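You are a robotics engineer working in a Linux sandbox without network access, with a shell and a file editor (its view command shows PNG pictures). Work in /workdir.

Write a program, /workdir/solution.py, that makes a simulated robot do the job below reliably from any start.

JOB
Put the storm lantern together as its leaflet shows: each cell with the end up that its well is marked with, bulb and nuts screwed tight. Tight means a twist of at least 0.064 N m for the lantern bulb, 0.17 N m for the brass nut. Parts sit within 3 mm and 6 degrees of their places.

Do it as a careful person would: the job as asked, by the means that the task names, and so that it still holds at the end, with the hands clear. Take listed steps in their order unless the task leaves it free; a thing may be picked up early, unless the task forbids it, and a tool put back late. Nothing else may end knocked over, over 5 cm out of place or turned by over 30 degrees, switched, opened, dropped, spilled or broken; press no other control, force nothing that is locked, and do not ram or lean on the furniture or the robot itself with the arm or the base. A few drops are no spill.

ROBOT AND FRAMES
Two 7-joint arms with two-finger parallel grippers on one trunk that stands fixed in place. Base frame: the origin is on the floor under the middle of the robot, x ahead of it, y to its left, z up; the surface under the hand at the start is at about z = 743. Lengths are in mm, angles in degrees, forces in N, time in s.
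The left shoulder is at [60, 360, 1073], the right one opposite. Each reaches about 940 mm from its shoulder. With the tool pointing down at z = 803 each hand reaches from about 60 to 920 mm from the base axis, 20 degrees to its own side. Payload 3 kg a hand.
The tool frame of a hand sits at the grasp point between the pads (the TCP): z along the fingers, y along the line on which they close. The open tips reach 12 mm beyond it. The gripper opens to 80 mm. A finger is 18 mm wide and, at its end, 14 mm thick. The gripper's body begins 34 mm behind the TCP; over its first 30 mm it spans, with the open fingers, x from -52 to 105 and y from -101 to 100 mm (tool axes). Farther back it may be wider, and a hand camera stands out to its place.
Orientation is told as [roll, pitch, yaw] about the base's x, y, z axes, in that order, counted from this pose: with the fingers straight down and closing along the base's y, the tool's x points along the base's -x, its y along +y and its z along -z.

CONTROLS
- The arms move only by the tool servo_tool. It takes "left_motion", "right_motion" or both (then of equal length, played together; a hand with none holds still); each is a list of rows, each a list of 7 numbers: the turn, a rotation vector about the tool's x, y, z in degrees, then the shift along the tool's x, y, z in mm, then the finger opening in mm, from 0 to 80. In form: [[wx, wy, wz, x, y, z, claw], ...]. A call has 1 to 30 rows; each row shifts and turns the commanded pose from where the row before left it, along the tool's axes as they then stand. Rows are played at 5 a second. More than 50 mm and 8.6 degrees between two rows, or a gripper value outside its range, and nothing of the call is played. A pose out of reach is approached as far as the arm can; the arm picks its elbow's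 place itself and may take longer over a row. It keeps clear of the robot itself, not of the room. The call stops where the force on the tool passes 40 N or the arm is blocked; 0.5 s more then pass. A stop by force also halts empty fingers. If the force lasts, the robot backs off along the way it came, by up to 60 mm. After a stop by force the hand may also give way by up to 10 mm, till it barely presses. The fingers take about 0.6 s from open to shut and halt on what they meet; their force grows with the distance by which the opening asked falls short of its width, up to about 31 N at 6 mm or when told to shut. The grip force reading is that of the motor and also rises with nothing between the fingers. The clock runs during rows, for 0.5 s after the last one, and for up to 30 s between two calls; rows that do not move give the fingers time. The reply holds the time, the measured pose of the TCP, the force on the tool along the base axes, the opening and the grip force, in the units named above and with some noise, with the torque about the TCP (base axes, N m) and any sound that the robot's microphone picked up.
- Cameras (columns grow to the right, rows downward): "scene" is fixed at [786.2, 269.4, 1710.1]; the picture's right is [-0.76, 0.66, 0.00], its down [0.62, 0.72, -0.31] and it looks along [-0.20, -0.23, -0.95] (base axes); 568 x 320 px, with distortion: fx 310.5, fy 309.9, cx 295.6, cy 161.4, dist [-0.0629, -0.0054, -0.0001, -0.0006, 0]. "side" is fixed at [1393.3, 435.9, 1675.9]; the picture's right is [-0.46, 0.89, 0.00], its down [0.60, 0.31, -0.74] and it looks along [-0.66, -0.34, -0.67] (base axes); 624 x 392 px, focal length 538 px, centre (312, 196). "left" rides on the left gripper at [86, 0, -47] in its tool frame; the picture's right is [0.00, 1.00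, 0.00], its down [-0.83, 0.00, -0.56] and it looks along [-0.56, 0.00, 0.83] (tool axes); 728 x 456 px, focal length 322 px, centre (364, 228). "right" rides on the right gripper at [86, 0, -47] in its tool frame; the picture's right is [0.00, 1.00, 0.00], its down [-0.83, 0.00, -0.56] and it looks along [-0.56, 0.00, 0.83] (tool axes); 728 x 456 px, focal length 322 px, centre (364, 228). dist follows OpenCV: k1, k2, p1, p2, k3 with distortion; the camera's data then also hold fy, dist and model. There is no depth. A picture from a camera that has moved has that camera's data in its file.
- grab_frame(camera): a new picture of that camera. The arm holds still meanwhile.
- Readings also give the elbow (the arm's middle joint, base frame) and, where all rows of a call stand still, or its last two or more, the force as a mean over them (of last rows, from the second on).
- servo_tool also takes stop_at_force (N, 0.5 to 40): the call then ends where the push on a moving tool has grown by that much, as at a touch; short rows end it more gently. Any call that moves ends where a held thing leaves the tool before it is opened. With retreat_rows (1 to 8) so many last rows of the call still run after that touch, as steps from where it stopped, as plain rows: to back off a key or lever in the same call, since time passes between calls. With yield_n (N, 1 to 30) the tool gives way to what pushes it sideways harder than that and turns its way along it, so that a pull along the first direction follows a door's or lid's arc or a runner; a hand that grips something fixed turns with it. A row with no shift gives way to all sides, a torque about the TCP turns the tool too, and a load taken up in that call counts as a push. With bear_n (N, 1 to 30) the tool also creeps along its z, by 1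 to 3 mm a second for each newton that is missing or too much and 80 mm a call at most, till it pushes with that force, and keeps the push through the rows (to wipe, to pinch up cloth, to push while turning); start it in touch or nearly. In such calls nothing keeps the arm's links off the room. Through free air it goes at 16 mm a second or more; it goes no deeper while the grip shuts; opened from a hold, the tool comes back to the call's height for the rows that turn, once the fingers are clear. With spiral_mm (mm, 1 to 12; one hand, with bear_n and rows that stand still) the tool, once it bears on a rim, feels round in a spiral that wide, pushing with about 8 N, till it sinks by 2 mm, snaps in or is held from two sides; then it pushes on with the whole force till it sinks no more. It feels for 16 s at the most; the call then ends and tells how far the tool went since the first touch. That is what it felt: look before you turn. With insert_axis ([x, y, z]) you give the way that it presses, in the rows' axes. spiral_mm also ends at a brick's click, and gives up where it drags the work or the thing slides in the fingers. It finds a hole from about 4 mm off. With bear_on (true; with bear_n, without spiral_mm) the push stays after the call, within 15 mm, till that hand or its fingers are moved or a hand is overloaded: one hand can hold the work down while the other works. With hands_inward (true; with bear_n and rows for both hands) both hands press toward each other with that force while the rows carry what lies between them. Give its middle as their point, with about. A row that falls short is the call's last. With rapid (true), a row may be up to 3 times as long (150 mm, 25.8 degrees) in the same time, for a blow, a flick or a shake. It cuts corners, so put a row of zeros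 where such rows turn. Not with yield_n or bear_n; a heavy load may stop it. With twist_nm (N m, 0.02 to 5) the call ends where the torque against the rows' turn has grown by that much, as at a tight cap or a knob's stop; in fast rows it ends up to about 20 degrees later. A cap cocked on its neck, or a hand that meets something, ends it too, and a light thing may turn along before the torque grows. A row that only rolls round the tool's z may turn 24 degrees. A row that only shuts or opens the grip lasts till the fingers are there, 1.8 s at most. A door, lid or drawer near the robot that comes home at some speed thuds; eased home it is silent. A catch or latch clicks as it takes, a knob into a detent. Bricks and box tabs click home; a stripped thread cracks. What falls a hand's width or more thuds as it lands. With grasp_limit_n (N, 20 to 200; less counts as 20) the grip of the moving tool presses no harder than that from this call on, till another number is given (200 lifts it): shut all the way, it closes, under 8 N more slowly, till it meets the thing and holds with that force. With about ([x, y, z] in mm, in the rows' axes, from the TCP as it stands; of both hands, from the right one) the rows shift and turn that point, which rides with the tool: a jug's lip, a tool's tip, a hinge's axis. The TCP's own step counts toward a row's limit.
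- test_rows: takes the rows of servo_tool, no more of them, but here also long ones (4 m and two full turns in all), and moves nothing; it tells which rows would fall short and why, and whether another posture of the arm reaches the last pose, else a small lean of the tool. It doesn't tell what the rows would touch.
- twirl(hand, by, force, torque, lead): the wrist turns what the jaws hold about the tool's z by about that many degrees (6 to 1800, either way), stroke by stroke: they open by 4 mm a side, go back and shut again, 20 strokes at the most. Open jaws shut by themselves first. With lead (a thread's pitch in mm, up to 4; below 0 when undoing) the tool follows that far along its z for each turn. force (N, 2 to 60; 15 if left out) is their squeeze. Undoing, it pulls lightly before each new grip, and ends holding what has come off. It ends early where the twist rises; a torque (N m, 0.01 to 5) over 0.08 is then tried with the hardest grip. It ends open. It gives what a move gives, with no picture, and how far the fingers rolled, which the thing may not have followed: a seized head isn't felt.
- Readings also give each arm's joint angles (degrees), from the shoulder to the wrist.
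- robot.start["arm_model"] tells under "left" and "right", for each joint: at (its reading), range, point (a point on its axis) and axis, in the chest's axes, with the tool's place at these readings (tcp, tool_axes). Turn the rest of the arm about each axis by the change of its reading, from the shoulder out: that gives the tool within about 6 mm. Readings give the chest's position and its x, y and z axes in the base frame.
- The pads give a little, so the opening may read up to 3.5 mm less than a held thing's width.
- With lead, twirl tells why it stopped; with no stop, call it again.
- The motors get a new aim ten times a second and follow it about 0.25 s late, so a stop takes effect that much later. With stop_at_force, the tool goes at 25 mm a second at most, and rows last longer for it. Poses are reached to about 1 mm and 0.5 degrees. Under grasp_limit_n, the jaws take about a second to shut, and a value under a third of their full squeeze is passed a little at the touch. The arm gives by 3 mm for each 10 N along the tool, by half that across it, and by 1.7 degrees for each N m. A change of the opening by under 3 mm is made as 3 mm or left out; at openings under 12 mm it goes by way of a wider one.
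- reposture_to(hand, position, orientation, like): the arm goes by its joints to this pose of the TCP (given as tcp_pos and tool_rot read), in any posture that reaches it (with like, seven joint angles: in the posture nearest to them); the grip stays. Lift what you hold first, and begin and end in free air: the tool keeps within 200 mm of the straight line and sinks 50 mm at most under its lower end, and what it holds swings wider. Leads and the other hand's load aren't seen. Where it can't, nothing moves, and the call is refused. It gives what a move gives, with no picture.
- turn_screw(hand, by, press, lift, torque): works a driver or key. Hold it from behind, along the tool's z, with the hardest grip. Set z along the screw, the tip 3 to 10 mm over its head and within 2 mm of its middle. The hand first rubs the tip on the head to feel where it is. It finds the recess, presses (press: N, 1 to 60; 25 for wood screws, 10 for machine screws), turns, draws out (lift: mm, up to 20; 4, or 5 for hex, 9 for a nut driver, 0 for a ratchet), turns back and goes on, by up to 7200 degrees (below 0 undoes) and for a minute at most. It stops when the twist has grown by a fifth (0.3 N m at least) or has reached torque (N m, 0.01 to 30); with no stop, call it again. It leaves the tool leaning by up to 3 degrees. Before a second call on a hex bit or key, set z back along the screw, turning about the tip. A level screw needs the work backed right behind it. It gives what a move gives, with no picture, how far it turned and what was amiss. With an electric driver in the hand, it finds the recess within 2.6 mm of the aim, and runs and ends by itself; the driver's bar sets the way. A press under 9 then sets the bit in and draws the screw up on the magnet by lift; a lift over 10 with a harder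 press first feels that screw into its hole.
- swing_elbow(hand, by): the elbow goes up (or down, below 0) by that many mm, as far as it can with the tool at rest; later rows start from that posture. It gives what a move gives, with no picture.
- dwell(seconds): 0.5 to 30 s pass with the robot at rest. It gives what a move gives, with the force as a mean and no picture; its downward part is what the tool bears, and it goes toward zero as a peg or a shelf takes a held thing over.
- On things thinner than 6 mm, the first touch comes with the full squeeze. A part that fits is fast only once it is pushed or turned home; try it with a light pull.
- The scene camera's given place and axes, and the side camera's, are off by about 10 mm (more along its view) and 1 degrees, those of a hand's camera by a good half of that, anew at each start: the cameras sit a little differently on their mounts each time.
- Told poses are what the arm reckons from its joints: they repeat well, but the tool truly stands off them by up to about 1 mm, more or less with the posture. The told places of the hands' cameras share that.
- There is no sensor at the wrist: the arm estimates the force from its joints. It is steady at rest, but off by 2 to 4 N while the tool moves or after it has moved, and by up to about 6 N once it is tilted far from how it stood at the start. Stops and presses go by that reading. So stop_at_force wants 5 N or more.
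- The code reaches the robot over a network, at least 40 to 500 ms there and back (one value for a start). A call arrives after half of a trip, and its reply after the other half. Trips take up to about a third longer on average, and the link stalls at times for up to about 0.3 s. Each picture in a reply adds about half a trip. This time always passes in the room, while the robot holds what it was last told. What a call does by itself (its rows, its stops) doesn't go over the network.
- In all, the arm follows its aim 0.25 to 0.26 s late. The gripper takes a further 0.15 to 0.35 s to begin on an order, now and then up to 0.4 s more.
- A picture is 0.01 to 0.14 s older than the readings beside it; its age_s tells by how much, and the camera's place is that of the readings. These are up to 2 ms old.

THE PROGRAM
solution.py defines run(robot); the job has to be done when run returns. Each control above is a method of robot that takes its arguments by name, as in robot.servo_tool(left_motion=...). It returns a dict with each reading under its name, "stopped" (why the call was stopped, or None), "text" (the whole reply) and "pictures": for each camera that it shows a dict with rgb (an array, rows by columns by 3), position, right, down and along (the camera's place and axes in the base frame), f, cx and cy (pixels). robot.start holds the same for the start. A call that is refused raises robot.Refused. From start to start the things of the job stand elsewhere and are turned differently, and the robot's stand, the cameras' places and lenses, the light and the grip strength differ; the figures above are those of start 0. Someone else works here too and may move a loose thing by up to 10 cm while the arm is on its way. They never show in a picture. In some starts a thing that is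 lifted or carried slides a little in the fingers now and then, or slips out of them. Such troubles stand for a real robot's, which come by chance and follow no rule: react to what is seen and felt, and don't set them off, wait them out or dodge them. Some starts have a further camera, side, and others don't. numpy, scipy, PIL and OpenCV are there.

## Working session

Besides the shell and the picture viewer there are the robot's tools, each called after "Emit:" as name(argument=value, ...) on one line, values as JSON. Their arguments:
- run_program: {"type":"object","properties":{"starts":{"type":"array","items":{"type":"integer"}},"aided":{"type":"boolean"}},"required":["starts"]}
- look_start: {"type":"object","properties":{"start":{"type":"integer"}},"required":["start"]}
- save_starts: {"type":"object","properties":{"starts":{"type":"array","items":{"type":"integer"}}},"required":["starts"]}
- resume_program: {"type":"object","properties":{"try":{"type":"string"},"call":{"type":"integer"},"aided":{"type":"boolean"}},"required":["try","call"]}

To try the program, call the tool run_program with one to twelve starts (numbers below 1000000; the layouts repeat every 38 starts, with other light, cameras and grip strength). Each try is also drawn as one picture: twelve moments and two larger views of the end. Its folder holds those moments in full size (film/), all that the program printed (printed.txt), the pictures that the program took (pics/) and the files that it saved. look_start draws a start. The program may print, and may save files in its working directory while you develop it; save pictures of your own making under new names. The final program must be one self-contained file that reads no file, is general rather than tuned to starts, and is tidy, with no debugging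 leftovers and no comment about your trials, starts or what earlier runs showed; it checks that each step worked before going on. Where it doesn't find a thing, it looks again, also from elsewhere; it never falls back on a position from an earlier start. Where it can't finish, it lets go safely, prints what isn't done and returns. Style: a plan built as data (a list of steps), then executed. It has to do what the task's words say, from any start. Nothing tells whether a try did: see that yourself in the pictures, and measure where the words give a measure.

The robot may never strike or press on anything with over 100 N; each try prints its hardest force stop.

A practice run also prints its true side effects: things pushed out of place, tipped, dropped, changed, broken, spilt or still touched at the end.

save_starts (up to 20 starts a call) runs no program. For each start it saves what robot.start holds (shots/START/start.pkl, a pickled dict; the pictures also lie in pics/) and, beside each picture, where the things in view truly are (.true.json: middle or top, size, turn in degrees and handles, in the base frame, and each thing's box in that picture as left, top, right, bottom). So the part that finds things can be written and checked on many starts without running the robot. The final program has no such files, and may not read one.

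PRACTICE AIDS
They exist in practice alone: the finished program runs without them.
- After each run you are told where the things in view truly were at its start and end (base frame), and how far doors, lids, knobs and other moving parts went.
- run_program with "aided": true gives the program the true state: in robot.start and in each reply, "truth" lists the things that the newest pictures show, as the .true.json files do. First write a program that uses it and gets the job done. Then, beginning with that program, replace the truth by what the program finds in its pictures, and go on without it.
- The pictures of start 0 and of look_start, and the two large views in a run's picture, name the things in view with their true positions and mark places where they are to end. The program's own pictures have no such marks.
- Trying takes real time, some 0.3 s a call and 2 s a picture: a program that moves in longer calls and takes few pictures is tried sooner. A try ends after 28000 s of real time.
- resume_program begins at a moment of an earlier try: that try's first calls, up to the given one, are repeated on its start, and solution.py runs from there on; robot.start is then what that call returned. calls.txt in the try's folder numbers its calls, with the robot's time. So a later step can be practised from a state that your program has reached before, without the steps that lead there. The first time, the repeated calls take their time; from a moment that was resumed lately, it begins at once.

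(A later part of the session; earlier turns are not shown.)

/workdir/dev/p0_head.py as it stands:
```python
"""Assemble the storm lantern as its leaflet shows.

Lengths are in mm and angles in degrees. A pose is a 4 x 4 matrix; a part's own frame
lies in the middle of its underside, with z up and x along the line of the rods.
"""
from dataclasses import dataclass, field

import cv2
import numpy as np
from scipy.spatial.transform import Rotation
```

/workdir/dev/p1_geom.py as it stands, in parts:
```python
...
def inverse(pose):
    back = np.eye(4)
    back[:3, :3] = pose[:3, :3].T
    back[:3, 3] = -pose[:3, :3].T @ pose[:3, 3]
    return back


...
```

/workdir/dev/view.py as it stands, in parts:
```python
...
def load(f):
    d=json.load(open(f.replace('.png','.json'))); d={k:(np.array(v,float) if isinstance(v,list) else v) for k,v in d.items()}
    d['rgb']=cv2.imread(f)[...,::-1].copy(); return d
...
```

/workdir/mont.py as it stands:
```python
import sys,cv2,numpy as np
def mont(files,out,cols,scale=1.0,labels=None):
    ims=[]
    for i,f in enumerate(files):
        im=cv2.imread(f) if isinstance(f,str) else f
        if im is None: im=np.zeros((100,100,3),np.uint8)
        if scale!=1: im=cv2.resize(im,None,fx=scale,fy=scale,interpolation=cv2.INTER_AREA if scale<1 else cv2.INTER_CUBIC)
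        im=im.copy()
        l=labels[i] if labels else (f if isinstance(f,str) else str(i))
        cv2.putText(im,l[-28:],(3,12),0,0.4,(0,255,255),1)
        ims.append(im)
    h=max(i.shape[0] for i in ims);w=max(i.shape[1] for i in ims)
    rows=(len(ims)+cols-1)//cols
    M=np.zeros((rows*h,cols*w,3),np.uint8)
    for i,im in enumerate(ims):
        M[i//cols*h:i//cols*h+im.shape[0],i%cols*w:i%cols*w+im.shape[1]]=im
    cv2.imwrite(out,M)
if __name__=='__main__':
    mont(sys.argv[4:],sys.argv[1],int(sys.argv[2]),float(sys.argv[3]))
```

Emit:
run_program(starts=[1,2,4,5,7,9,12,16,23,25,27,31], aided=true)

```text
start 1: the program ran to its end; ended at 58 s after 40 calls; force stops 0; side effects: none; picture: runs/008_start1/film.png
truly, at the start (base frame, mm): lantern base middle [532.0, -87.0, 829.0], turned 92.0 degrees; lantern cell middle [818.0, 155.0, 774.0], turned 92.0 degrees; lantern cell middle [715.0, 118.0, 774.0], turned -175.0 degrees; lantern cell middle [741.0, 65.0, 774.0], turned -166.0 degrees; lantern cell middle [551.0, 87.0, 774.0], turned 150.0 degrees; battery lid middle [702.0, -57.0, 765.0], turned -155.0 degrees; reflector cone middle [479.0, 29.0, 751.0], turned -166.0 degrees; lantern globe middle [294.0, 105.0, 781.0], turned 111.0 degrees; lantern hood middle [349.0, -99.0, 770.0], turned 27.0 degrees; lantern bulb middle [379.0, 52.0, 758.0], turned 134.0 degrees; brass nut middle [641.0, 127.0, 751.0], turned -113.0 degrees; brass nut middle [642.0, 78.0, 751.0], turned -119.0 degrees; storm lantern leaflet middle [490.0, -384.0, 873.0], turned 178.0 degrees; large tier middle [907.0, 97.0, 756.0], turned 180.0 degrees; largest tier middle [915.0, -123.0, 756.0], turned 180.0 degrees
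truly, at the end (base frame, mm): lantern base middle [532.0, -87.0, 829.0], turned 92.0 degrees; lantern cell middle [818.0, 155.0, 774.0], turned 92.0 degrees; lantern cell middle [715.0, 118.0, 774.0], turned -175.0 degrees; lantern cell middle [741.0, 65.0, 774.0], turned -166.0 degrees; lantern cell middle [551.0, 87.0, 774.0], turned 150.0 degrees; battery lid middle [702.0, -57.0, 765.0], turned -155.0 degrees; reflector cone middle [479.0, 29.0, 751.0], turned -166.0 degrees; lantern globe middle [294.0, 105.0, 781.0], turned 111.0 degrees; lantern hood middle [349.0, -99.0, 770.0], turned 27.0 degrees; lantern bulb middle [379.0, 52.0, 758.0], turned 134.0 degrees; brass nut middle [641.0, 127.0, 751.0], turned -113.0 degrees; brass nut middle [642.0, 78.0, 751.0], turned -119.0 degrees; storm lantern leaflet middle [490.0, -384.0, 873.0], turned 178.0 degrees

start 2: the program ran to its end; ended at 54 s after 35 calls; force stops 0; side effects: none; picture: runs/008_start2/film.png
truly, at the start (base frame, mm): lantern base middle [499.0, -63.0, 829.0], turned -17.0 degrees; lantern cell middle [796.0, 126.0, 774.0], turned -99.0 degrees; lantern cell middle [610.0, 157.0, 774.0], turned -119.0 degrees; lantern cell middle [851.0, 45.0, 774.0], turned 8.0 degrees; lantern cell middle [691.0, 130.0, 774.0], turned -131.0 degrees; battery lid middle [721.0, -51.0, 765.0], turned 102.0 degrees; reflector cone middle [412.0, 131.0, 751.0], turned 176.0 degrees; lantern globe middle [333.0, 119.0, 781.0], turned 6.0 degrees; lantern hood middle [333.0, -25.0, 770.0], turned 97.0 degrees; lantern bulb middle [490.0, 73.0, 758.0], turned -170.0 degrees; brass nut middle [487.0, 163.0, 751.0], turned -137.0 degrees; brass nut middle [645.0, 73.0,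 751.0], turned 10.0 degrees; storm lantern leaflet middle [664.0, -317.0, 873.0], turned -172.0 degrees; spinner crank middle [700.0, -514.0, 1028.0], turned to 0.0 degrees (shut 0.0, open 360.0); salad oil bottle middle [880.0, -520.0, 999.0], turned 80.0 degrees; salad spinner middle [700.0, -673.0, 980.0], turned 90.0 degrees
truly, at the end (base frame, mm): lantern base middle [499.0, -63.0, 829.0], turned -17.0 degrees; lantern cell middle [796.0, 126.0, 774.0], turned -99.0 degrees; lantern cell middle [610.0, 157.0, 774.0], turned -119.0 degrees; lantern cell middle [851.0, 45.0, 774.0], turned 8.0 degrees; lantern cell middle [691.0, 130.0, 774.0], turned -131.0 degrees; battery lid middle [721.0, -51.0, 765.0], turned 102.0 degrees; reflector cone middle [412.0, 131.0, 751.0], turned 176.0 degrees; lantern globe middle [333.0, 119.0, 781.0], turned 6.0 degrees; lantern hood middle [333.0, -25.0, 770.0], turned 97.0 degrees; lantern bulb middle [490.0, 73.0, 758.0], turned -170.0 degrees; brass nut middle [487.0, 163.0, 751.0], turned -137.0 degrees; brass nut middle [645.0, 73.0, 751.0], turned 10.0 degrees; spinner crank middle [700.0, -514.0, 1028.0], turned to 0.0 degrees (shut 0.0, open 360.0)
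truly, parts that move: spinner crank turns from 0 (shut) to 360 (open) degrees: 0 at the start, 0 to 0 on the way, 0 at the end

start 4: the program ran to its end; ended at 53 s after 36 calls; force stops 0; side effects: none; picture: runs/008_start4/film.png
truly, at the start (base frame, mm): lantern base middle [621.0, -124.0, 829.0], turned -113.0 degrees; lantern cell middle [830.0, 62.0, 774.0], turned -92.0 degrees; lantern cell middle [779.0, 115.0, 774.0], turned 93.0 degrees; lantern cell middle [896.0, 62.0, 774.0], turned 171.0 degrees; lantern cell middle [613.0, 34.0, 774.0], turned -25.0 degrees; battery lid middle [793.0, -83.0, 765.0], turned 70.0 degrees; reflector cone middle [697.0, 162.0, 751.0], turned -86.0 degrees; lantern globe middle [388.0, 149.0, 781.0], turned 38.0 degrees; lantern hood middle [450.0, 9.0, 770.0], turned -109.0 degrees; lantern bulb middle [520.0, 148.0, 758.0], turned 63.0 degrees; brass nut middle [694.0, 103.0, 751.0], turned -63.0 degrees; brass nut middle [715.0, 29.0, 751.0], turned 7.0 degrees; storm lantern leaflet middle [731.0, -392.0, 873.0], turned 175.0 degrees; spinner crank middle [800.0, -564.0, 1028.0], turned to 0.0 degrees (shut 0.0, open 360.0)
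truly, at the end (base frame, mm): lantern base middle [621.0, -124.0, 829.0], turned -113.0 degrees; lantern cell middle [830.0, 62.0, 774.0], turned -92.0 degrees; lantern cell middle [779.0, 115.0, 774.0], turned 93.0 degrees; lantern cell middle [896.0, 62.0, 774.0], turned 171.0 degrees; lantern cell middle [613.0, 34.0, 774.0], turned -25.0 degrees; battery lid middle [793.0, -83.0, 765.0], turned 70.0 degrees; reflector cone middle [697.0, 162.0, 751.0], turned -86.0 degrees; lantern globe middle [388.0, 149.0, 781.0], turned 38.0 degrees; lantern hood middle [450.0, 9.0, 770.0], turned -109.0 degrees; lantern bulb middle [520.0, 148.0, 758.0], turned 63.0 degrees; brass nut middle [694.0, 103.0, 751.0], turned -63.0 degrees; brass nut middle [715.0, 29.0, 751.0], turned 7.0 degrees
truly, parts that move: spinner crank turns from 0 (shut) to 360 (open) degrees: 0 at the start, 0 to 0 on the way, 0 at the end

start 5: the program ran to its end; ended at 54 s after 36 calls; force stops 0; side effects: none; picture: runs/008_start5/film.png
truly, at the start (base frame, mm): lantern base middle [612.0, -52.0, 829.0], turned -176.0 degrees; lantern cell middle [826.0, 91.0, 774.0], turned 33.0 degrees; lantern cell middle [673.0, 84.0, 774.0], turned 122.0 degrees; lantern cell middle [792.0, -114.0, 774.0], turned -43.0 degrees; lantern cell middle [741.0, 104.0, 774.0], turned -173.0 degrees; battery lid middle [787.0, -13.0, 765.0], turned -179.0 degrees; reflector cone middle [677.0, 198.0, 751.0], turned 147.0 degrees; lantern globe middle [458.0, 128.0, 781.0], turned 22.0 degrees; lantern hood middle [414.0, -8.0, 770.0], turned 77.0 degrees; lantern bulb middle [545.0, 126.0, 758.0], turned -121.0 degrees; brass nut middle [392.0, 224.0, 751.0], turned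 -8.0 degrees; brass nut middle [600.0, 215.0, 751.0], turned 152.0 degrees; storm lantern leaflet middle [626.0, -319.0, 873.0], turned -169.0 degrees; spinner crank middle [750.0, -514.0, 1028.0], turned to 0.0 degrees (shut 0.0, open 360.0)
truly, at the end (base frame, mm): lantern base middle [612.0, -52.0, 829.0], turned -176.0 degrees; lantern cell middle [826.0, 91.0, 774.0], turned 33.0 degrees; lantern cell middle [673.0, 84.0, 774.0], turned 122.0 degrees; lantern cell middle [792.0, -114.0, 774.0], turned -43.0 degrees; lantern cell middle [741.0, 104.0, 774.0], turned -173.0 degrees; battery lid middle [787.0, -13.0, 765.0], turned -179.0 degrees; reflector cone middle [677.0, 198.0, 751.0], turned 147.0 degrees; lantern globe middle [458.0, 128.0, 781.0], turned 22.0 degrees; lantern hood middle [414.0, -8.0, 770.0], turned 77.0 degrees; lantern bulb middle [545.0, 126.0, 758.0], turned -121.0 degrees; brass nut middle [392.0, 224.0, 751.0], turned -8.0 degrees; brass nut middle [600.0, 215.0, 751.0], turned 152.0 degrees; storm lantern leaflet middle [626.0, -319.0, 873.0], turned -169.0 degrees; spinner crank middle [750.0, -514.0, 1028.0], turned to 0.0 degrees (shut 0.0, open 360.0)
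truly, parts that move: spinner crank turns from 0 (shut) to 360 (open) degrees: 0 at the start, 0 to 0 on the way, 0 at the end

start 7: the program ran to its end; ended at 65 s after 36 calls; force stops 0; side effects: none; picture: runs/008_start7/film.png
truly, at the start (base frame, mm): lantern base middle [642.0, -23.0, 829.0], turned -91.0 degrees; lantern cell middle [868.0, 191.0, 774.0], turned -134.0 degrees; lantern cell middle [805.0, 120.0, 774.0], turned -44.0 degrees; lantern cell middle [872.0, 76.0, 774.0], turned 80.0 degrees; lantern cell middle [737.0, 110.0, 774.0], turned -66.0 degrees; battery lid middle [791.0, -37.0, 765.0], turned -179.0 degrees; reflector cone middle [623.0, 173.0, 751.0], turned 178.0 degrees; lantern globe middle [328.0, 161.0, 781.0], turned -179.0 degrees; lantern hood middle [408.0, -2.0, 770.0], turned -134.0 degrees; lantern bulb middle [655.0, 97.0, 758.0], turned -102.0 degrees; brass nut middle [686.0, 221.0, 750.0], turned 33.0 degrees; brass nut middle [540.0, 108.0, 751.0], turned 137.0 degrees; storm lantern leaflet middle [696.0, -329.0, 873.0], turned -169.0 degrees; spinner crank middle [750.0, -514.0, 1028.0], turned to 0.0 degrees (shut 0.0, open 360.0)
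truly, at the end (base frame, mm): lantern base middle [642.0, -23.0, 829.0], turned -91.0 degrees; lantern cell middle [868.0, 191.0, 774.0], turned -134.0 degrees; lantern cell middle [805.0, 120.0, 774.0], turned -44.0 degrees; lantern cell middle [872.0, 76.0, 774.0], turned 80.0 degrees; lantern cell middle [737.0, 110.0, 774.0], turned -66.0 degrees; battery lid middle [791.0, -37.0, 765.0], turned -179.0 degrees; reflector cone middle [623.0, 173.0, 751.0], turned 178.0 degrees; lantern globe middle [328.0, 161.0, 781.0], turned -179.0 degrees; lantern hood middle [408.0, -2.0, 770.0], turned -134.0 degrees; lantern bulb middle [655.0, 97.0, 758.0], turned -102.0 degrees; brass nut middle [686.0, 221.0, 750.0], turned 33.0 degrees; brass nut middle [540.0, 108.0, 751.0], turned 137.0 degrees; spinner crank middle [750.0, -514.0, 1028.0], turned to 0.0 degrees (shut 0.0, open 360.0)
truly, parts that move: spinner crank turns from 0 (shut) to 360 (open) degrees: 0 at the start, 0 to 0 on the way, 0 at the end

start 9: the program ran to its end; ended at 71 s after 41 calls; force stops 0; side effects: none; picture: runs/008_start9/film.png
truly, at the start (base frame, mm): lantern base middle [742.0, -219.0, 829.0], turned 0.0 degrees; lantern cell middle [617.0, 33.0, 774.0], turned -12.0 degrees; lantern cell middle [632.0, -127.0, 774.0], turned 6.0 degrees; lantern cell middle [765.0, 192.0, 774.0], turned 23.0 degrees; lantern cell middle [688.0, 19.0, 774.0], turned -28.0 degrees; battery lid middle [841.0, 43.0, 765.0], turned -90.0 degrees; reflector cone middle [697.0, -71.0, 751.0], turned 41.0 degrees; lantern globe middle [701.0, -353.0, 781.0], turned 36.0 degrees; lantern hood middle [866.0, -375.0, 770.0], turned 83.0 degrees; lantern bulb middle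 [796.0, -93.0, 758.0], turned 94.0 degrees; brass nut middle [633.0, -242.0, 751.0], turned 166.0 degrees; brass nut middle [879.0, -193.0, 751.0], turned 111.0 degrees; large tier middle [653.0, 207.0, 756.0], turned -90.0 degrees; auger cap middle [625.0, 313.0, 757.0], turned -90.0 degrees; thumb nut middle [625.0, 383.0, 751.0], turned -90.0 degrees; small tier middle [757.0, 281.0, 756.0], turned -90.0 degrees
truly, at the end (base frame, mm): lantern base middle [742.0, -219.0, 829.0], turned 0.0 degrees; lantern cell middle [617.0, 33.0, 774.0], turned -12.0 degrees; lantern cell middle [632.0, -127.0, 774.0], turned 6.0 degrees; lantern cell middle [765.0, 192.0, 774.0], turned 23.0 degrees; lantern cell middle [688.0, 19.0, 774.0], turned -28.0 degrees; battery lid middle [841.0, 43.0, 765.0], turned -90.0 degrees; reflector cone middle [697.0, -71.0, 751.0], turned 41.0 degrees; lantern globe middle [701.0, -353.0, 781.0], turned 36.0 degrees; lantern hood middle [866.0, -375.0, 770.0], turned 83.0 degrees; lantern bulb middle [796.0, -93.0, 758.0], turned 94.0 degrees; brass nut middle [633.0, -242.0, 751.0], turned 166.0 degrees; brass nut middle [879.0, -193.0, 751.0], turned 111.0 degrees

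start 12: the program ran to its end; ended at 56 s after 36 calls; force stops 0; side effects: none; picture: runs/008_start12/film.png
truly, at the start (base frame, mm): lantern base middle [595.0, -105.0, 829.0], turned -79.0 degrees; lantern cell middle [754.0, 96.0, 774.0], turned 81.0 degrees; lantern cell middle [784.0, 180.0, 772.0], turned 158.0 degrees; lantern cell middle [839.0, -17.0, 774.0], turned -52.0 degrees; lantern cell middle [695.0, 38.0, 774.0], turned 155.0 degrees; battery lid middle [733.0, -102.0, 765.0], turned -99.0 degrees; reflector cone middle [485.0, -72.0, 751.0], turned 130.0 degrees; lantern globe middle [332.0, 32.0, 781.0], turned 156.0 degrees; lantern hood middle [355.0, -119.0, 770.0], turned 68.0 degrees; lantern bulb middle [536.0, 101.0, 758.0], turned -166.0 degrees; brass nut middle [459.0, 79.0, 751.0], turned -27.0 degrees; brass nut middle [256.0, 9.0, 751.0], turned 169.0 degrees; storm lantern leaflet middle [613.0, -380.0, 873.0], turned -173.0 degrees; spinner crank middle [700.0, -564.0, 1028.0], turned to 0.0 degrees (shut 0.0, open 360.0); lid middle [880.0, -570.0, 1093.0], turned 80.0 degrees; salad oil bottle middle [880.0, -570.0, 999.0], turned 80.0 degrees
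truly, at the end (base frame, mm): lantern base middle [595.0, -105.0, 829.0], turned -79.0 degrees; lantern cell middle [754.0, 96.0, 774.0], turned 81.0 degrees; lantern cell middle [784.0, 180.0, 772.0], turned 158.0 degrees; lantern cell middle [839.0, -17.0, 774.0], turned -52.0 degrees; lantern cell middle [695.0, 38.0, 774.0], turned 155.0 degrees; battery lid middle [733.0, -102.0, 765.0], turned -99.0 degrees; reflector cone middle [485.0, -72.0, 751.0], turned 130.0 degrees; lantern globe middle [332.0, 32.0, 781.0], turned 156.0 degrees; lantern hood middle [355.0, -119.0, 770.0], turned 68.0 degrees; lantern bulb middle [536.0, 101.0, 758.0], turned -166.0 degrees; brass nut middle [459.0, 79.0, 751.0], turned -27.0 degrees; brass nut middle [256.0, 9.0, 751.0], turned 169.0 degrees; spinner crank middle [700.0, -564.0, 1028.0], turned to 0.0 degrees (shut 0.0, open 360.0); storm lantern leaflet middle [613.0, -380.0, 873.0], turned -173.0 degrees
truly, parts that move: spinner crank turns from 0 (shut) to 360 (open) degrees: 0 at the start, 0 to 0 on the way, 0 at the end

start 16: the program ran to its end; ended at 68 s after 40 calls; force stops 0; side effects: none; picture: runs/008_start16/film.png
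truly, at the start (base frame, mm): lantern base middle [604.0, -49.0, 829.0], turned 117.0 degrees; lantern cell middle [754.0, 96.0, 774.0], turned 112.0 degrees; lantern cell middle [649.0, 223.0, 773.0], turned -84.0 degrees; lantern cell middle [790.0, 8.0, 774.0], turned -132.0 degrees; lantern cell middle [671.0, 78.0, 774.0], turned 104.0 degrees; battery lid middle [770.0, -112.0, 765.0], turned -94.0 degrees; reflector cone middle [817.0, 182.0, 751.0], turned 71.0 degrees; lantern globe middle [367.0, 121.0, 781.0], turned -177.0 degrees; lantern hood middle [411.0, -81.0, 770.0], turned -80.0 degrees; lantern bulb middle [470.0, 113.0, 758.0], turned -159.0 degrees; brass nut middle [570.0, 105.0, 751.0], turned -157.0 degrees; brass nut middle [453.0, 38.0, 751.0], turned 63.0 degrees; storm lantern leaflet middle [603.0, -338.0, 873.0], turned 177.0 degrees; spinner crank middle [750.0, -514.0, 1028.0], turned to 0.0 degrees (shut 0.0, open 360.0)
truly, at the end (base frame, mm): lantern base middle [604.0, -49.0, 829.0], turned 117.0 degrees; lantern cell middle [754.0, 96.0, 774.0], turned 112.0 degrees; lantern cell middle [649.0, 223.0, 773.0], turned -84.0 degrees; lantern cell middle [790.0, 8.0, 774.0], turned -132.0 degrees; lantern cell middle [671.0, 78.0, 774.0], turned 104.0 degrees; battery lid middle [770.0, -112.0, 765.0], turned -94.0 degrees; reflector cone middle [817.0, 182.0, 751.0], turned 71.0 degrees; lantern globe middle [367.0, 121.0, 781.0], turned -177.0 degrees; lantern hood middle [411.0, -81.0, 770.0], turned -80.0 degrees; lantern bulb middle [470.0, 113.0, 758.0], turned -159.0 degrees; brass nut middle [570.0, 105.0, 751.0], turned -157.0 degrees; brass nut middle [453.0, 38.0, 751.0], turned 63.0 degrees; storm lantern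 leaflet middle [603.0, -338.0, 873.0], turned 177.0 degrees; spinner crank middle [750.0, -514.0, 1028.0], turned to 0.0 degrees (shut 0.0, open 360.0)
truly, parts that move: spinner crank turns from 0 (shut) to 360 (open) degrees: 0 at the start, 0 to 0 on the way, 0 at the end

start 23: the program ran to its end; ended at 73 s after 38 calls; force stops 0; side effects: none; picture: runs/008_start23/film.png
truly, at the start (base frame, mm): lantern base middle [655.0, -59.0, 829.0], turned 80.0 degrees; lantern cell middle [778.0, 77.0, 774.0], turned -176.0 degrees; lantern cell middle [520.0, 123.0, 774.0], turned 166.0 degrees; lantern cell middle [895.0, 143.0, 774.0], turned -41.0 degrees; lantern cell middle [695.0, 67.0, 774.0], turned -107.0 degrees; battery lid middle [831.0, -23.0, 765.0], turned -167.0 degrees; reflector cone middle [740.0, 142.0, 751.0], turned -115.0 degrees; lantern globe middle [535.0, -100.0, 781.0], turned -28.0 degrees; lantern hood middle [495.0, 20.0, 770.0], turned 5.0 degrees; lantern bulb middle [569.0, 192.0, 758.0], turned 67.0 degrees; brass nut middle [442.0, 162.0, 751.0], turned 145.0 degrees; brass nut middle [390.0, 95.0, 751.0], turned -99.0 degrees; storm lantern leaflet middle [747.0, -304.0, 873.0], turned -174.0 degrees
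truly, at the end (base frame, mm): lantern base middle [655.0, -59.0, 829.0], turned 80.0 degrees; lantern cell middle [778.0, 77.0, 774.0], turned -176.0 degrees; lantern cell middle [520.0, 123.0, 774.0], turned 166.0 degrees; lantern cell middle [895.0, 143.0, 774.0], turned -41.0 degrees; lantern cell middle [695.0, 67.0, 774.0], turned -107.0 degrees; battery lid middle [831.0, -23.0, 765.0], turned -167.0 degrees; reflector cone middle [740.0, 142.0, 751.0], turned -115.0 degrees; lantern globe middle [535.0, -100.0, 781.0], turned -28.0 degrees; lantern hood middle [495.0, 20.0, 770.0], turned 5.0 degrees; lantern bulb middle [569.0, 192.0, 758.0], turned 67.0 degrees; brass nut middle [442.0, 162.0, 751.0], turned 145.0 degrees; brass nut middle [390.0, 95.0, 751.0], turned -99.0 degrees

start 25: the program ran to its end; ended at 56 s after 36 calls; force stops 0; side effects: none; picture: runs/008_start25/film.png
truly, at the start (base frame, mm): lantern base middle [556.0, -149.0, 829.0], turned 86.0 degrees; lantern cell middle [827.0, 107.0, 774.0], turned -4.0 degrees; lantern cell middle [531.0, 53.0, 774.0], turned 22.0 degrees; lantern cell middle [834.0, -43.0, 774.0], turned 116.0 degrees; lantern cell middle [736.0, -129.0, 774.0], turned 171.0 degrees; battery lid middle [775.0, -229.0, 765.0], turned 10.0 degrees; reflector cone middle [715.0, -12.0, 751.0], turned -16.0 degrees; lantern globe middle [505.0, -21.0, 781.0], turned 107.0 degrees; lantern hood middle [358.0, 8.0, 770.0], turned -26.0 degrees; lantern bulb middle [402.0, -170.0, 758.0], turned 83.0 degrees; brass nut middle [568.0, 123.0, 749.0], turned -83.0 degrees; brass nut middle [589.0, -20.0, 751.0], turned 7.0 degrees; storm lantern leaflet middle [683.0, -438.0, 873.0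], turned -179.0 degrees; spinner crank middle [750.0, -614.0, 1028.0], turned to 0.0 degrees (shut 0.0, open 360.0)
truly, at the end (base frame, mm): lantern base middle [556.0, -149.0, 829.0], turned 86.0 degrees; lantern cell middle [827.0, 107.0, 774.0], turned -4.0 degrees; lantern cell middle [531.0, 53.0, 774.0], turned 22.0 degrees; lantern cell middle [834.0, -43.0, 774.0], turned 116.0 degrees; lantern cell middle [736.0, -129.0, 774.0], turned 171.0 degrees; battery lid middle [775.0, -229.0, 765.0], turned 10.0 degrees; reflector cone middle [715.0, -12.0, 751.0], turned -16.0 degrees; lantern globe middle [505.0, -21.0, 781.0], turned 107.0 degrees; lantern hood middle [358.0, 8.0, 770.0], turned -26.0 degrees; lantern bulb middle [402.0, -170.0, 758.0], turned 83.0 degrees; brass nut middle [568.0, 123.0, 749.0], turned -83.0 degrees; brass nut middle [589.0, -20.0, 751.0], turned 7.0 degrees
truly, parts that move: spinner crank turns from 0 (shut) to 360 (open) degrees: 0 at the start, 0 to 0 on the way, 0 at the end

start 27: the program ran to its end; ended at 76 s after 45 calls; force stops 0; side effects: none; picture: runs/008_start27/film.png
truly, at the start (base frame, mm): lantern base middle [502.0, -105.0, 829.0], turned 20.0 degrees; lantern cell middle [817.0, 195.0, 774.0], turned -139.0 degrees; lantern cell middle [782.0, 103.0, 774.0], turned 138.0 degrees; lantern cell middle [859.0, 26.0, 774.0], turned 68.0 degrees; lantern cell middle [680.0, 92.0, 774.0], turned -157.0 degrees; battery lid middle [734.0, -24.0, 765.0], turned 89.0 degrees; reflector cone middle [313.0, 61.0, 751.0], turned 179.0 degrees; lantern globe middle [269.0, 203.0, 781.0], turned 36.0 degrees; lantern hood middle [316.0, -86.0, 770.0], turned 136.0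 degrees; lantern bulb middle [414.0, 147.0, 758.0], turned -156.0 degrees; brass nut middle [417.0, 222.0, 748.0], turned 23.0 degrees; brass nut middle [494.0, 59.0, 751.0], turned 40.0 degrees; storm lantern leaflet middle [504.0, -350.0, 873.0], turned -174.0 degrees; spinner crank middle [700.0, -514.0, 1028.0], turned to 0.0 degrees (shut 0.0, open 360.0); large tier middle [907.0, 147.0, 756.0], turned 180.0 degrees
truly, at the end (base frame, mm): lantern base middle [502.0, -105.0, 829.0], turned 20.0 degrees; lantern cell middle [817.0, 195.0, 774.0], turned -139.0 degrees; lantern cell middle [782.0, 103.0, 774.0], turned 138.0 degrees; lantern cell middle [859.0, 26.0, 774.0], turned 68.0 degrees; lantern cell middle [680.0, 92.0, 774.0], turned -157.0 degrees; battery lid middle [734.0, -24.0, 765.0], turned 89.0 degrees; reflector cone middle [313.0, 61.0, 751.0], turned 179.0 degrees; lantern globe middle [269.0, 203.0, 781.0], turned 36.0 degrees; lantern hood middle [316.0, -86.0, 770.0], turned 136.0 degrees; lantern bulb middle [414.0, 147.0, 758.0], turned -156.0 degrees; brass nut middle [417.0, 222.0, 748.0], turned 23.0 degrees; brass nut middle [494.0, 59.0, 751.0], turned 40.0 degrees; storm lantern leaflet middle [504.0, -350.0, 873.0], turned -174.0 degrees; spinner crank middle [700.0, -514.0, 1028.0], turned to 0.0 degrees (shut 0.0, open 360.0)
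truly, parts that move: spinner crank turns from 0 (shut) to 360 (open) degrees: 0 at the start, 0 to 0 on the way, 0 at the end

start 31: the program ran to its end; ended at 69 s after 40 calls; force stops 0; side effects: none; picture: runs/008_start31/film.png
truly, at the start (base frame, mm): lantern base middle [588.0, -117.0, 829.0], turned 17.0 degrees; lantern cell middle [744.0, 159.0, 774.0], turned 116.0 degrees; lantern cell middle [569.0, 172.0, 773.0], turned -9.0 degrees; lantern cell middle [780.0, -162.0, 774.0], turned -57.0 degrees; lantern cell middle [701.0, 89.0, 774.0], turned 9.0 degrees; battery lid middle [777.0, -21.0, 765.0], turned -159.0 degrees; reflector cone middle [648.0, 155.0, 751.0], turned -176.0 degrees; lantern globe middle [323.0, 15.0, 781.0], turned 48.0 degrees; lantern hood middle [402.0, -113.0, 770.0], turned 12.0 degrees; lantern bulb middle [498.0, 87.0, 758.0], turned 22.0 degrees; brass nut middle [412.0, 25.0, 751.0], turned 65.0 degrees; brass nut middle [594.0, 35.0, 751.0], turned -138.0 degrees; storm lantern leaflet middle [666.0, -407.0, 873.0], turned -177.0 degrees; spinner crank middle [750.0, -564.0, 1028.0], turned to 0.0 degrees (shut 0.0, open 360.0); lid middle [930.0, -570.0, 1093.0], turned 80.0 degrees
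truly, at the end (base frame, mm): lantern base middle [588.0, -117.0, 829.0], turned 17.0 degrees; lantern cell middle [744.0, 159.0, 774.0], turned 116.0 degrees; lantern cell middle [569.0, 172.0, 773.0], turned -9.0 degrees; lantern cell middle [780.0, -162.0, 774.0], turned -57.0 degrees; lantern cell middle [701.0, 89.0, 774.0], turned 9.0 degrees; battery lid middle [777.0, -21.0, 765.0], turned -159.0 degrees; reflector cone middle [648.0, 155.0, 751.0], turned -176.0 degrees; lantern globe middle [323.0, 15.0, 781.0], turned 48.0 degrees; lantern hood middle [402.0, -113.0, 770.0], turned 12.0 degrees; lantern bulb middle [498.0, 87.0, 758.0], turned 22.0 degrees; brass nut middle [412.0, 25.0, 751.0], turned 65.0 degrees; brass nut middle [594.0, 35.0, 751.0], turned -138.0 degrees
truly, parts that move: spinner crank turns from 0 (shut) to 360 (open) degrees: 0 at the start, 0 to 0 on the way, 0 at the end
```

```bash
cd /workdir; python3 -c "
import pickle,cv2
from mont import mont
ims=[];l=[]
for s in (5,7,12,16,25,27,31,9):
    V=pickle.load(open(f'runs/008_start{s}/views.pkl','rb'))
    for i in (0,1): ims.append(V[i]['pic']['rgb'][...,::-1]); l.append(f'{s} {i}')
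mont(ims,'/tmp/a.png',4,.68,l)
"
```

```text
(no output)
```

View /tmp/a.png

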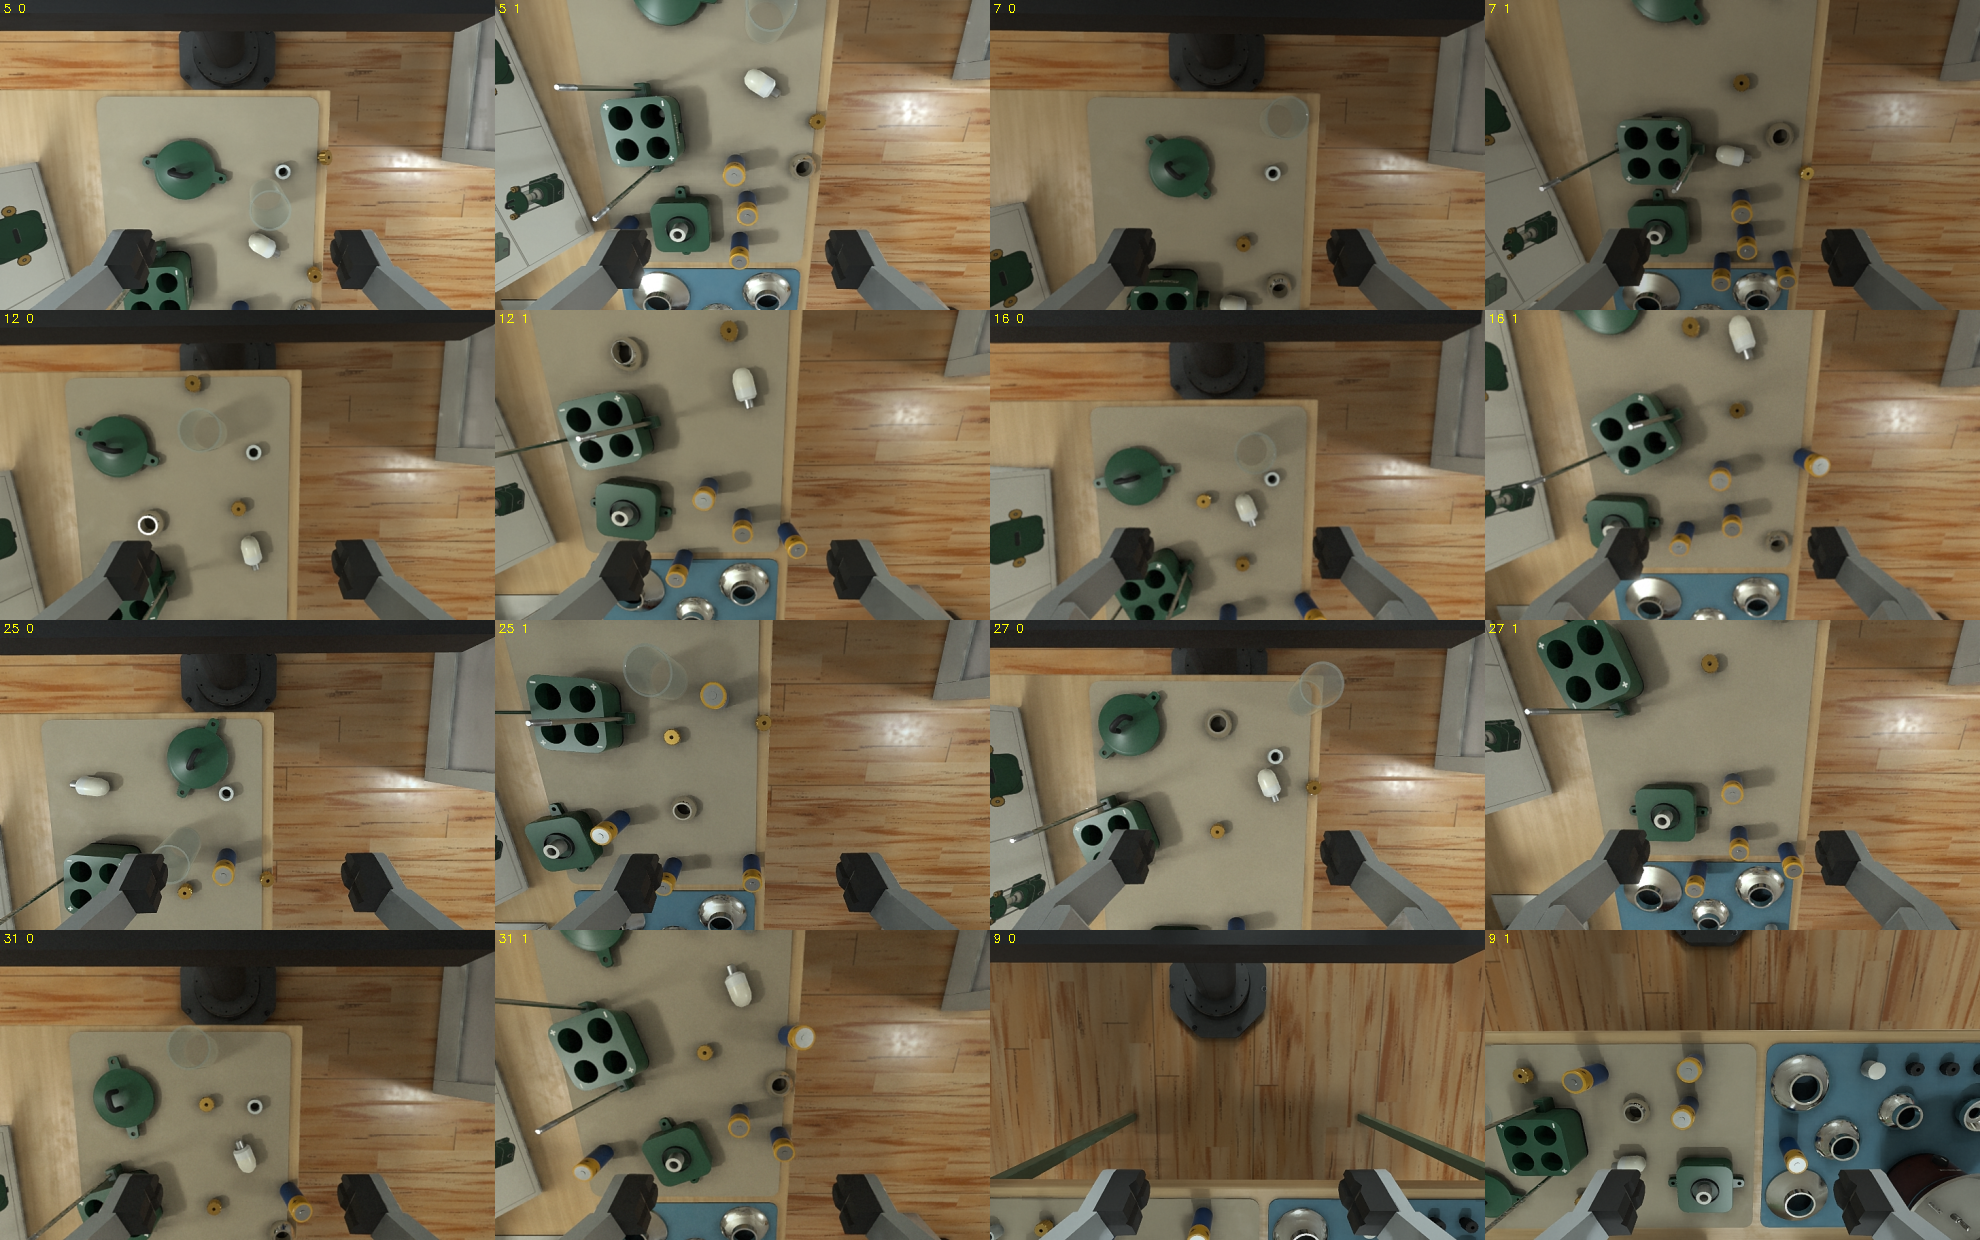

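```bash
cd /workdir; python3 - <<'E'
import pickle,numpy as np
exec(open('dev/p0_head.py').read()+open('dev/p1_geom.py').read())
for r in ('007_start0','008_start5'):
  for v in pickle.load(open(f'runs/{r}/views.pkl','rb')):
    p=v['pic']; C=np.eye(4); C[:3,:3]=np.c_[p['right'],p['down'],p['along']]; C[:3,3]=p['position']
    M=inverse(v['tool'])@C
    print(v['side'],M[:3,3].round(2),M[:3,2].round(4),M[:3,0].round(4),p['f'],p['age_s'])
E
```

```text
left [ 85.18  -0.92 -48.25] [-0.5632 -0.001   0.8264] [-5.e-04  1.e+00  9.e-04] 322.3 0.026
left [ 85.06  -0.9  -47.98] [-5.620e-01  1.000e-04  8.271e-01] [-3.e-04  1.e+00 -4.e-04] 322.3 0.03
left [ 85.81  -1.62 -47.9 ] [-5.620e-01  3.000e-04  8.272e-01] [-3.e-04  1.e+00 -5.e-04] 322.3 0.041
left [ 84.57  -1.16 -47.55] [-5.627e-01  3.000e-04  8.267e-01] [-1.e-04  1.e+00 -5.e-04] 322.3 0.021
left [ 8.491e+01  3.000e-02 -4.824e+01] [-5.624e-01  2.000e-04  8.268e-01] [9.e-04 1.e+00 4.e-04] 322.3 0.015
left [ 84.89   1.23 -47.74] [-0.5629  0.      0.8265] [-1.0000e-04  1.0001e+00 -0.0000e+00] 322.3 0.043
left [ 85.97   1.38 -47.95] [-5.622e-01 -4.000e-04  8.270e-01] [-1.e-04  1.e+00  5.e-04] 322.3 0.047
right [ 85.47   0.11 -46.96] [-5.626e-01 -3.000e-04  8.267e-01] [7.e-04 1.e+00 8.e-04] 322.3 0.02
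right [ 85.13   0.15 -47.53] [-0.5626  0.0009  0.8268] [ 8.e-04  1.e+00 -6.e-04] 322.3 0.043
right [ 85.86   0.55 -47.3 ] [-0.5625  0.0011  0.8269] [ 3.0000e-04  1.0001e+00 -1.2000e-03] 322.3 0.045
right [ 85.5    0.44 -47.16] [-0.5632  0.0011  0.8263] [ 6.e-04  1.e+00 -9.e-04] 322.3 0.015
right [ 85.35   0.16 -47.37] [-5.625e-01  3.000e-04  8.269e-01] [-1.e-03  1.e+00 -9.e-04] 322.3 0.043
right [ 85.33  -0.38 -47.2 ] [-0.5627 -0.      0.8267] [-2.0000e-04  1.0001e+00  1.0000e-04] 322.3 0.047
right [ 85.83  -0.25 -47.45] [-0.5619 -0.0013  0.8272] [-7.e-04  1.e+00  1.e-03] 322.3 0.037
left [ 86.81   0.81 -47.16] [-5.629e-01 -4.000e-04  8.265e-01] [2.e-04 1.e+00 6.e-04] 322.3 0.038
left [ 86.89   1.14 -47.37] [-0.5624 -0.0017  0.8269] [-4.0e-04  1.0e+00  1.7e-03] 322.3 0.052
left [ 85.92   1.19 -48.05] [-5.611e-01  6.000e-04  8.278e-01] [ 3.000e-04  9.999e-01 -4.000e-04] 322.3 0.039
left [ 86.78   0.87 -47.76] [-0.5625 -0.0013  0.8268] [3.0000e-04 1.0001e+00 1.9000e-03] 322.3 0.053
left [ 86.97   0.25 -47.48] [-5.630e-01 -7.000e-04  8.265e-01] [0.001  1.     0.0014] 322.3 0.033
left [ 86.62  -0.71 -47.7 ] [-5.625e-01  1.000e-04  8.268e-01] [9.0000e-04 1.0001e+00 5.0000e-04] 322.3 0.037
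left [ 85.5   -1.43 -47.61] [-0.5638  0.001   0.826 ] [ 1.5e-03  1.0e+00 -2.0e-04] 322.3 0.04
right [ 86.08  -0.51 -46.65] [-0.563  -0.0015  0.8264] [-3.0e-04  1.0e+00  1.6e-03] 322.3 0.04
right [ 86.04  -0.12 -47.01] [-0.562  -0.0015  0.8271] [-6.0e-04  1.0e+00  1.4e-03] 322.3 0.044
right [ 85.6   -0.39 -46.9 ] [-0.5635 -0.      0.8261] [6.e-04 1.e+00 4.e-04] 322.3 0.031
right [ 86.29  -0.42 -47.24] [-0.5624 -0.0014  0.8268] [-2.0e-04  1.0e+00  1.6e-03] 322.3 0.044
right [ 85.88   0.1  -46.9 ] [-5.617e-01 -4.000e-04  8.273e-01] [2.e-04 1.e+00 6.e-04] 322.3 0.025
right [ 85.89   0.22 -47.2 ] [-0.5607  0.      0.8281] [5.e-04 1.e+00 3.e-04] 322.3 0.038
right [ 86.01   0.66 -47.2 ] [-5.612e-01  4.000e-04  8.278e-01] [ 5.e-04  1.e+00 -1.e-04] 322.3 0.04
```

```bash
cd /workdir; ls; ls dev runs; cat dev/p0_head.py dev/p1_geom.py
```

```text
dev
lst.py
mont.py
pics
runs
shots
solution.py
start0
dev:
ba.py
collect.py
e1.py
e2.py
e3.py
e4.py
lib0.py
p0_head.py
p1_geom.py
p3_arm.py
view.py

runs:
003_start0
004_start0
005_start0
006_start0
007_start0
007_start34
008_start1
008_start12
008_start16
008_start2
008_start23
008_start25
008_start27
008_start31
008_start4
008_start5
008_start7
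008_start9
"""Assemble the storm lantern as its leaflet shows.

Lengths are in mm and angles in degrees. A pose is a 4 x 4 matrix; a part's own frame
lies in the middle of its underside, with z up and x along the line of the rods.
"""
from dataclasses import dataclass, field

import cv2
import numpy as np
from scipy.spatial.transform import Rotation


# ---------------------------------------------------------------- geometry

X, Y, Z = np.eye(3)


def unit(v):
    v = np.asarray(v, float)
    return v / np.maximum(np.linalg.norm(v, axis=-1, keepdims=True), 1e-9)


def shift(*offset):
    pose = np.eye(4)
    pose[:3, 3] = np.hstack(offset)
    return pose


def turn(rotation_vector):
    pose = np.eye(4)
    pose[:3, :3] = cv2.Rodrigues(np.radians(np.asarray(rotation_vector, float)))[0]
    return pose


def inverse(pose):
    back = np.eye(4)
    back[:3, :3] = pose[:3, :3].T
    back[:3, 3] = -pose[:3, :3].T @ pose[:3, 3]
    return back


def apply(pose, points):
    return np.asarray(points, float) @ pose[:3, :3].T + pose[:3, 3]


def turn_between(a, b):
    """Rotation vector, in the axes of a, that turns a into b."""
    return Rotation.from_matrix(a[:3, :3].T @ b[:3, :3]).as_rotvec(degrees=True)


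def distance(a, b):
    return float(np.linalg.norm(a[:3, 3] - b[:3, 3]))


def bearing(v):
    return float(np.degrees(np.arctan2(v[1], v[0])))


def heading(angle):
    return np.array([np.cos(np.radians(angle)), np.sin(np.radians(angle)), 0.0])


def angle_between(u, v):
    return float(np.degrees(np.arccos(np.clip(unit(u) @ unit(v), -1, 1))))


def wrap(angle, period=360):
    return (angle + period / 2) % period - period / 2


def moved(pose, offset):
    """The pose shifted along the base axes."""
    return shift(offset) @ pose


def at_height(pose, z):
    return moved(pose, (z - pose[2, 3]) * Z)


def downward(yaw, lean=0.0, toward=None):
    """Tool pointing down with its camera facing `yaw`; the fingers lean to `toward`."""
    axis = -heading((yaw if toward is None else toward) + 90)
    return turn(lean * axis) @ turn(yaw * Z) @ turn(180 * Y)
```

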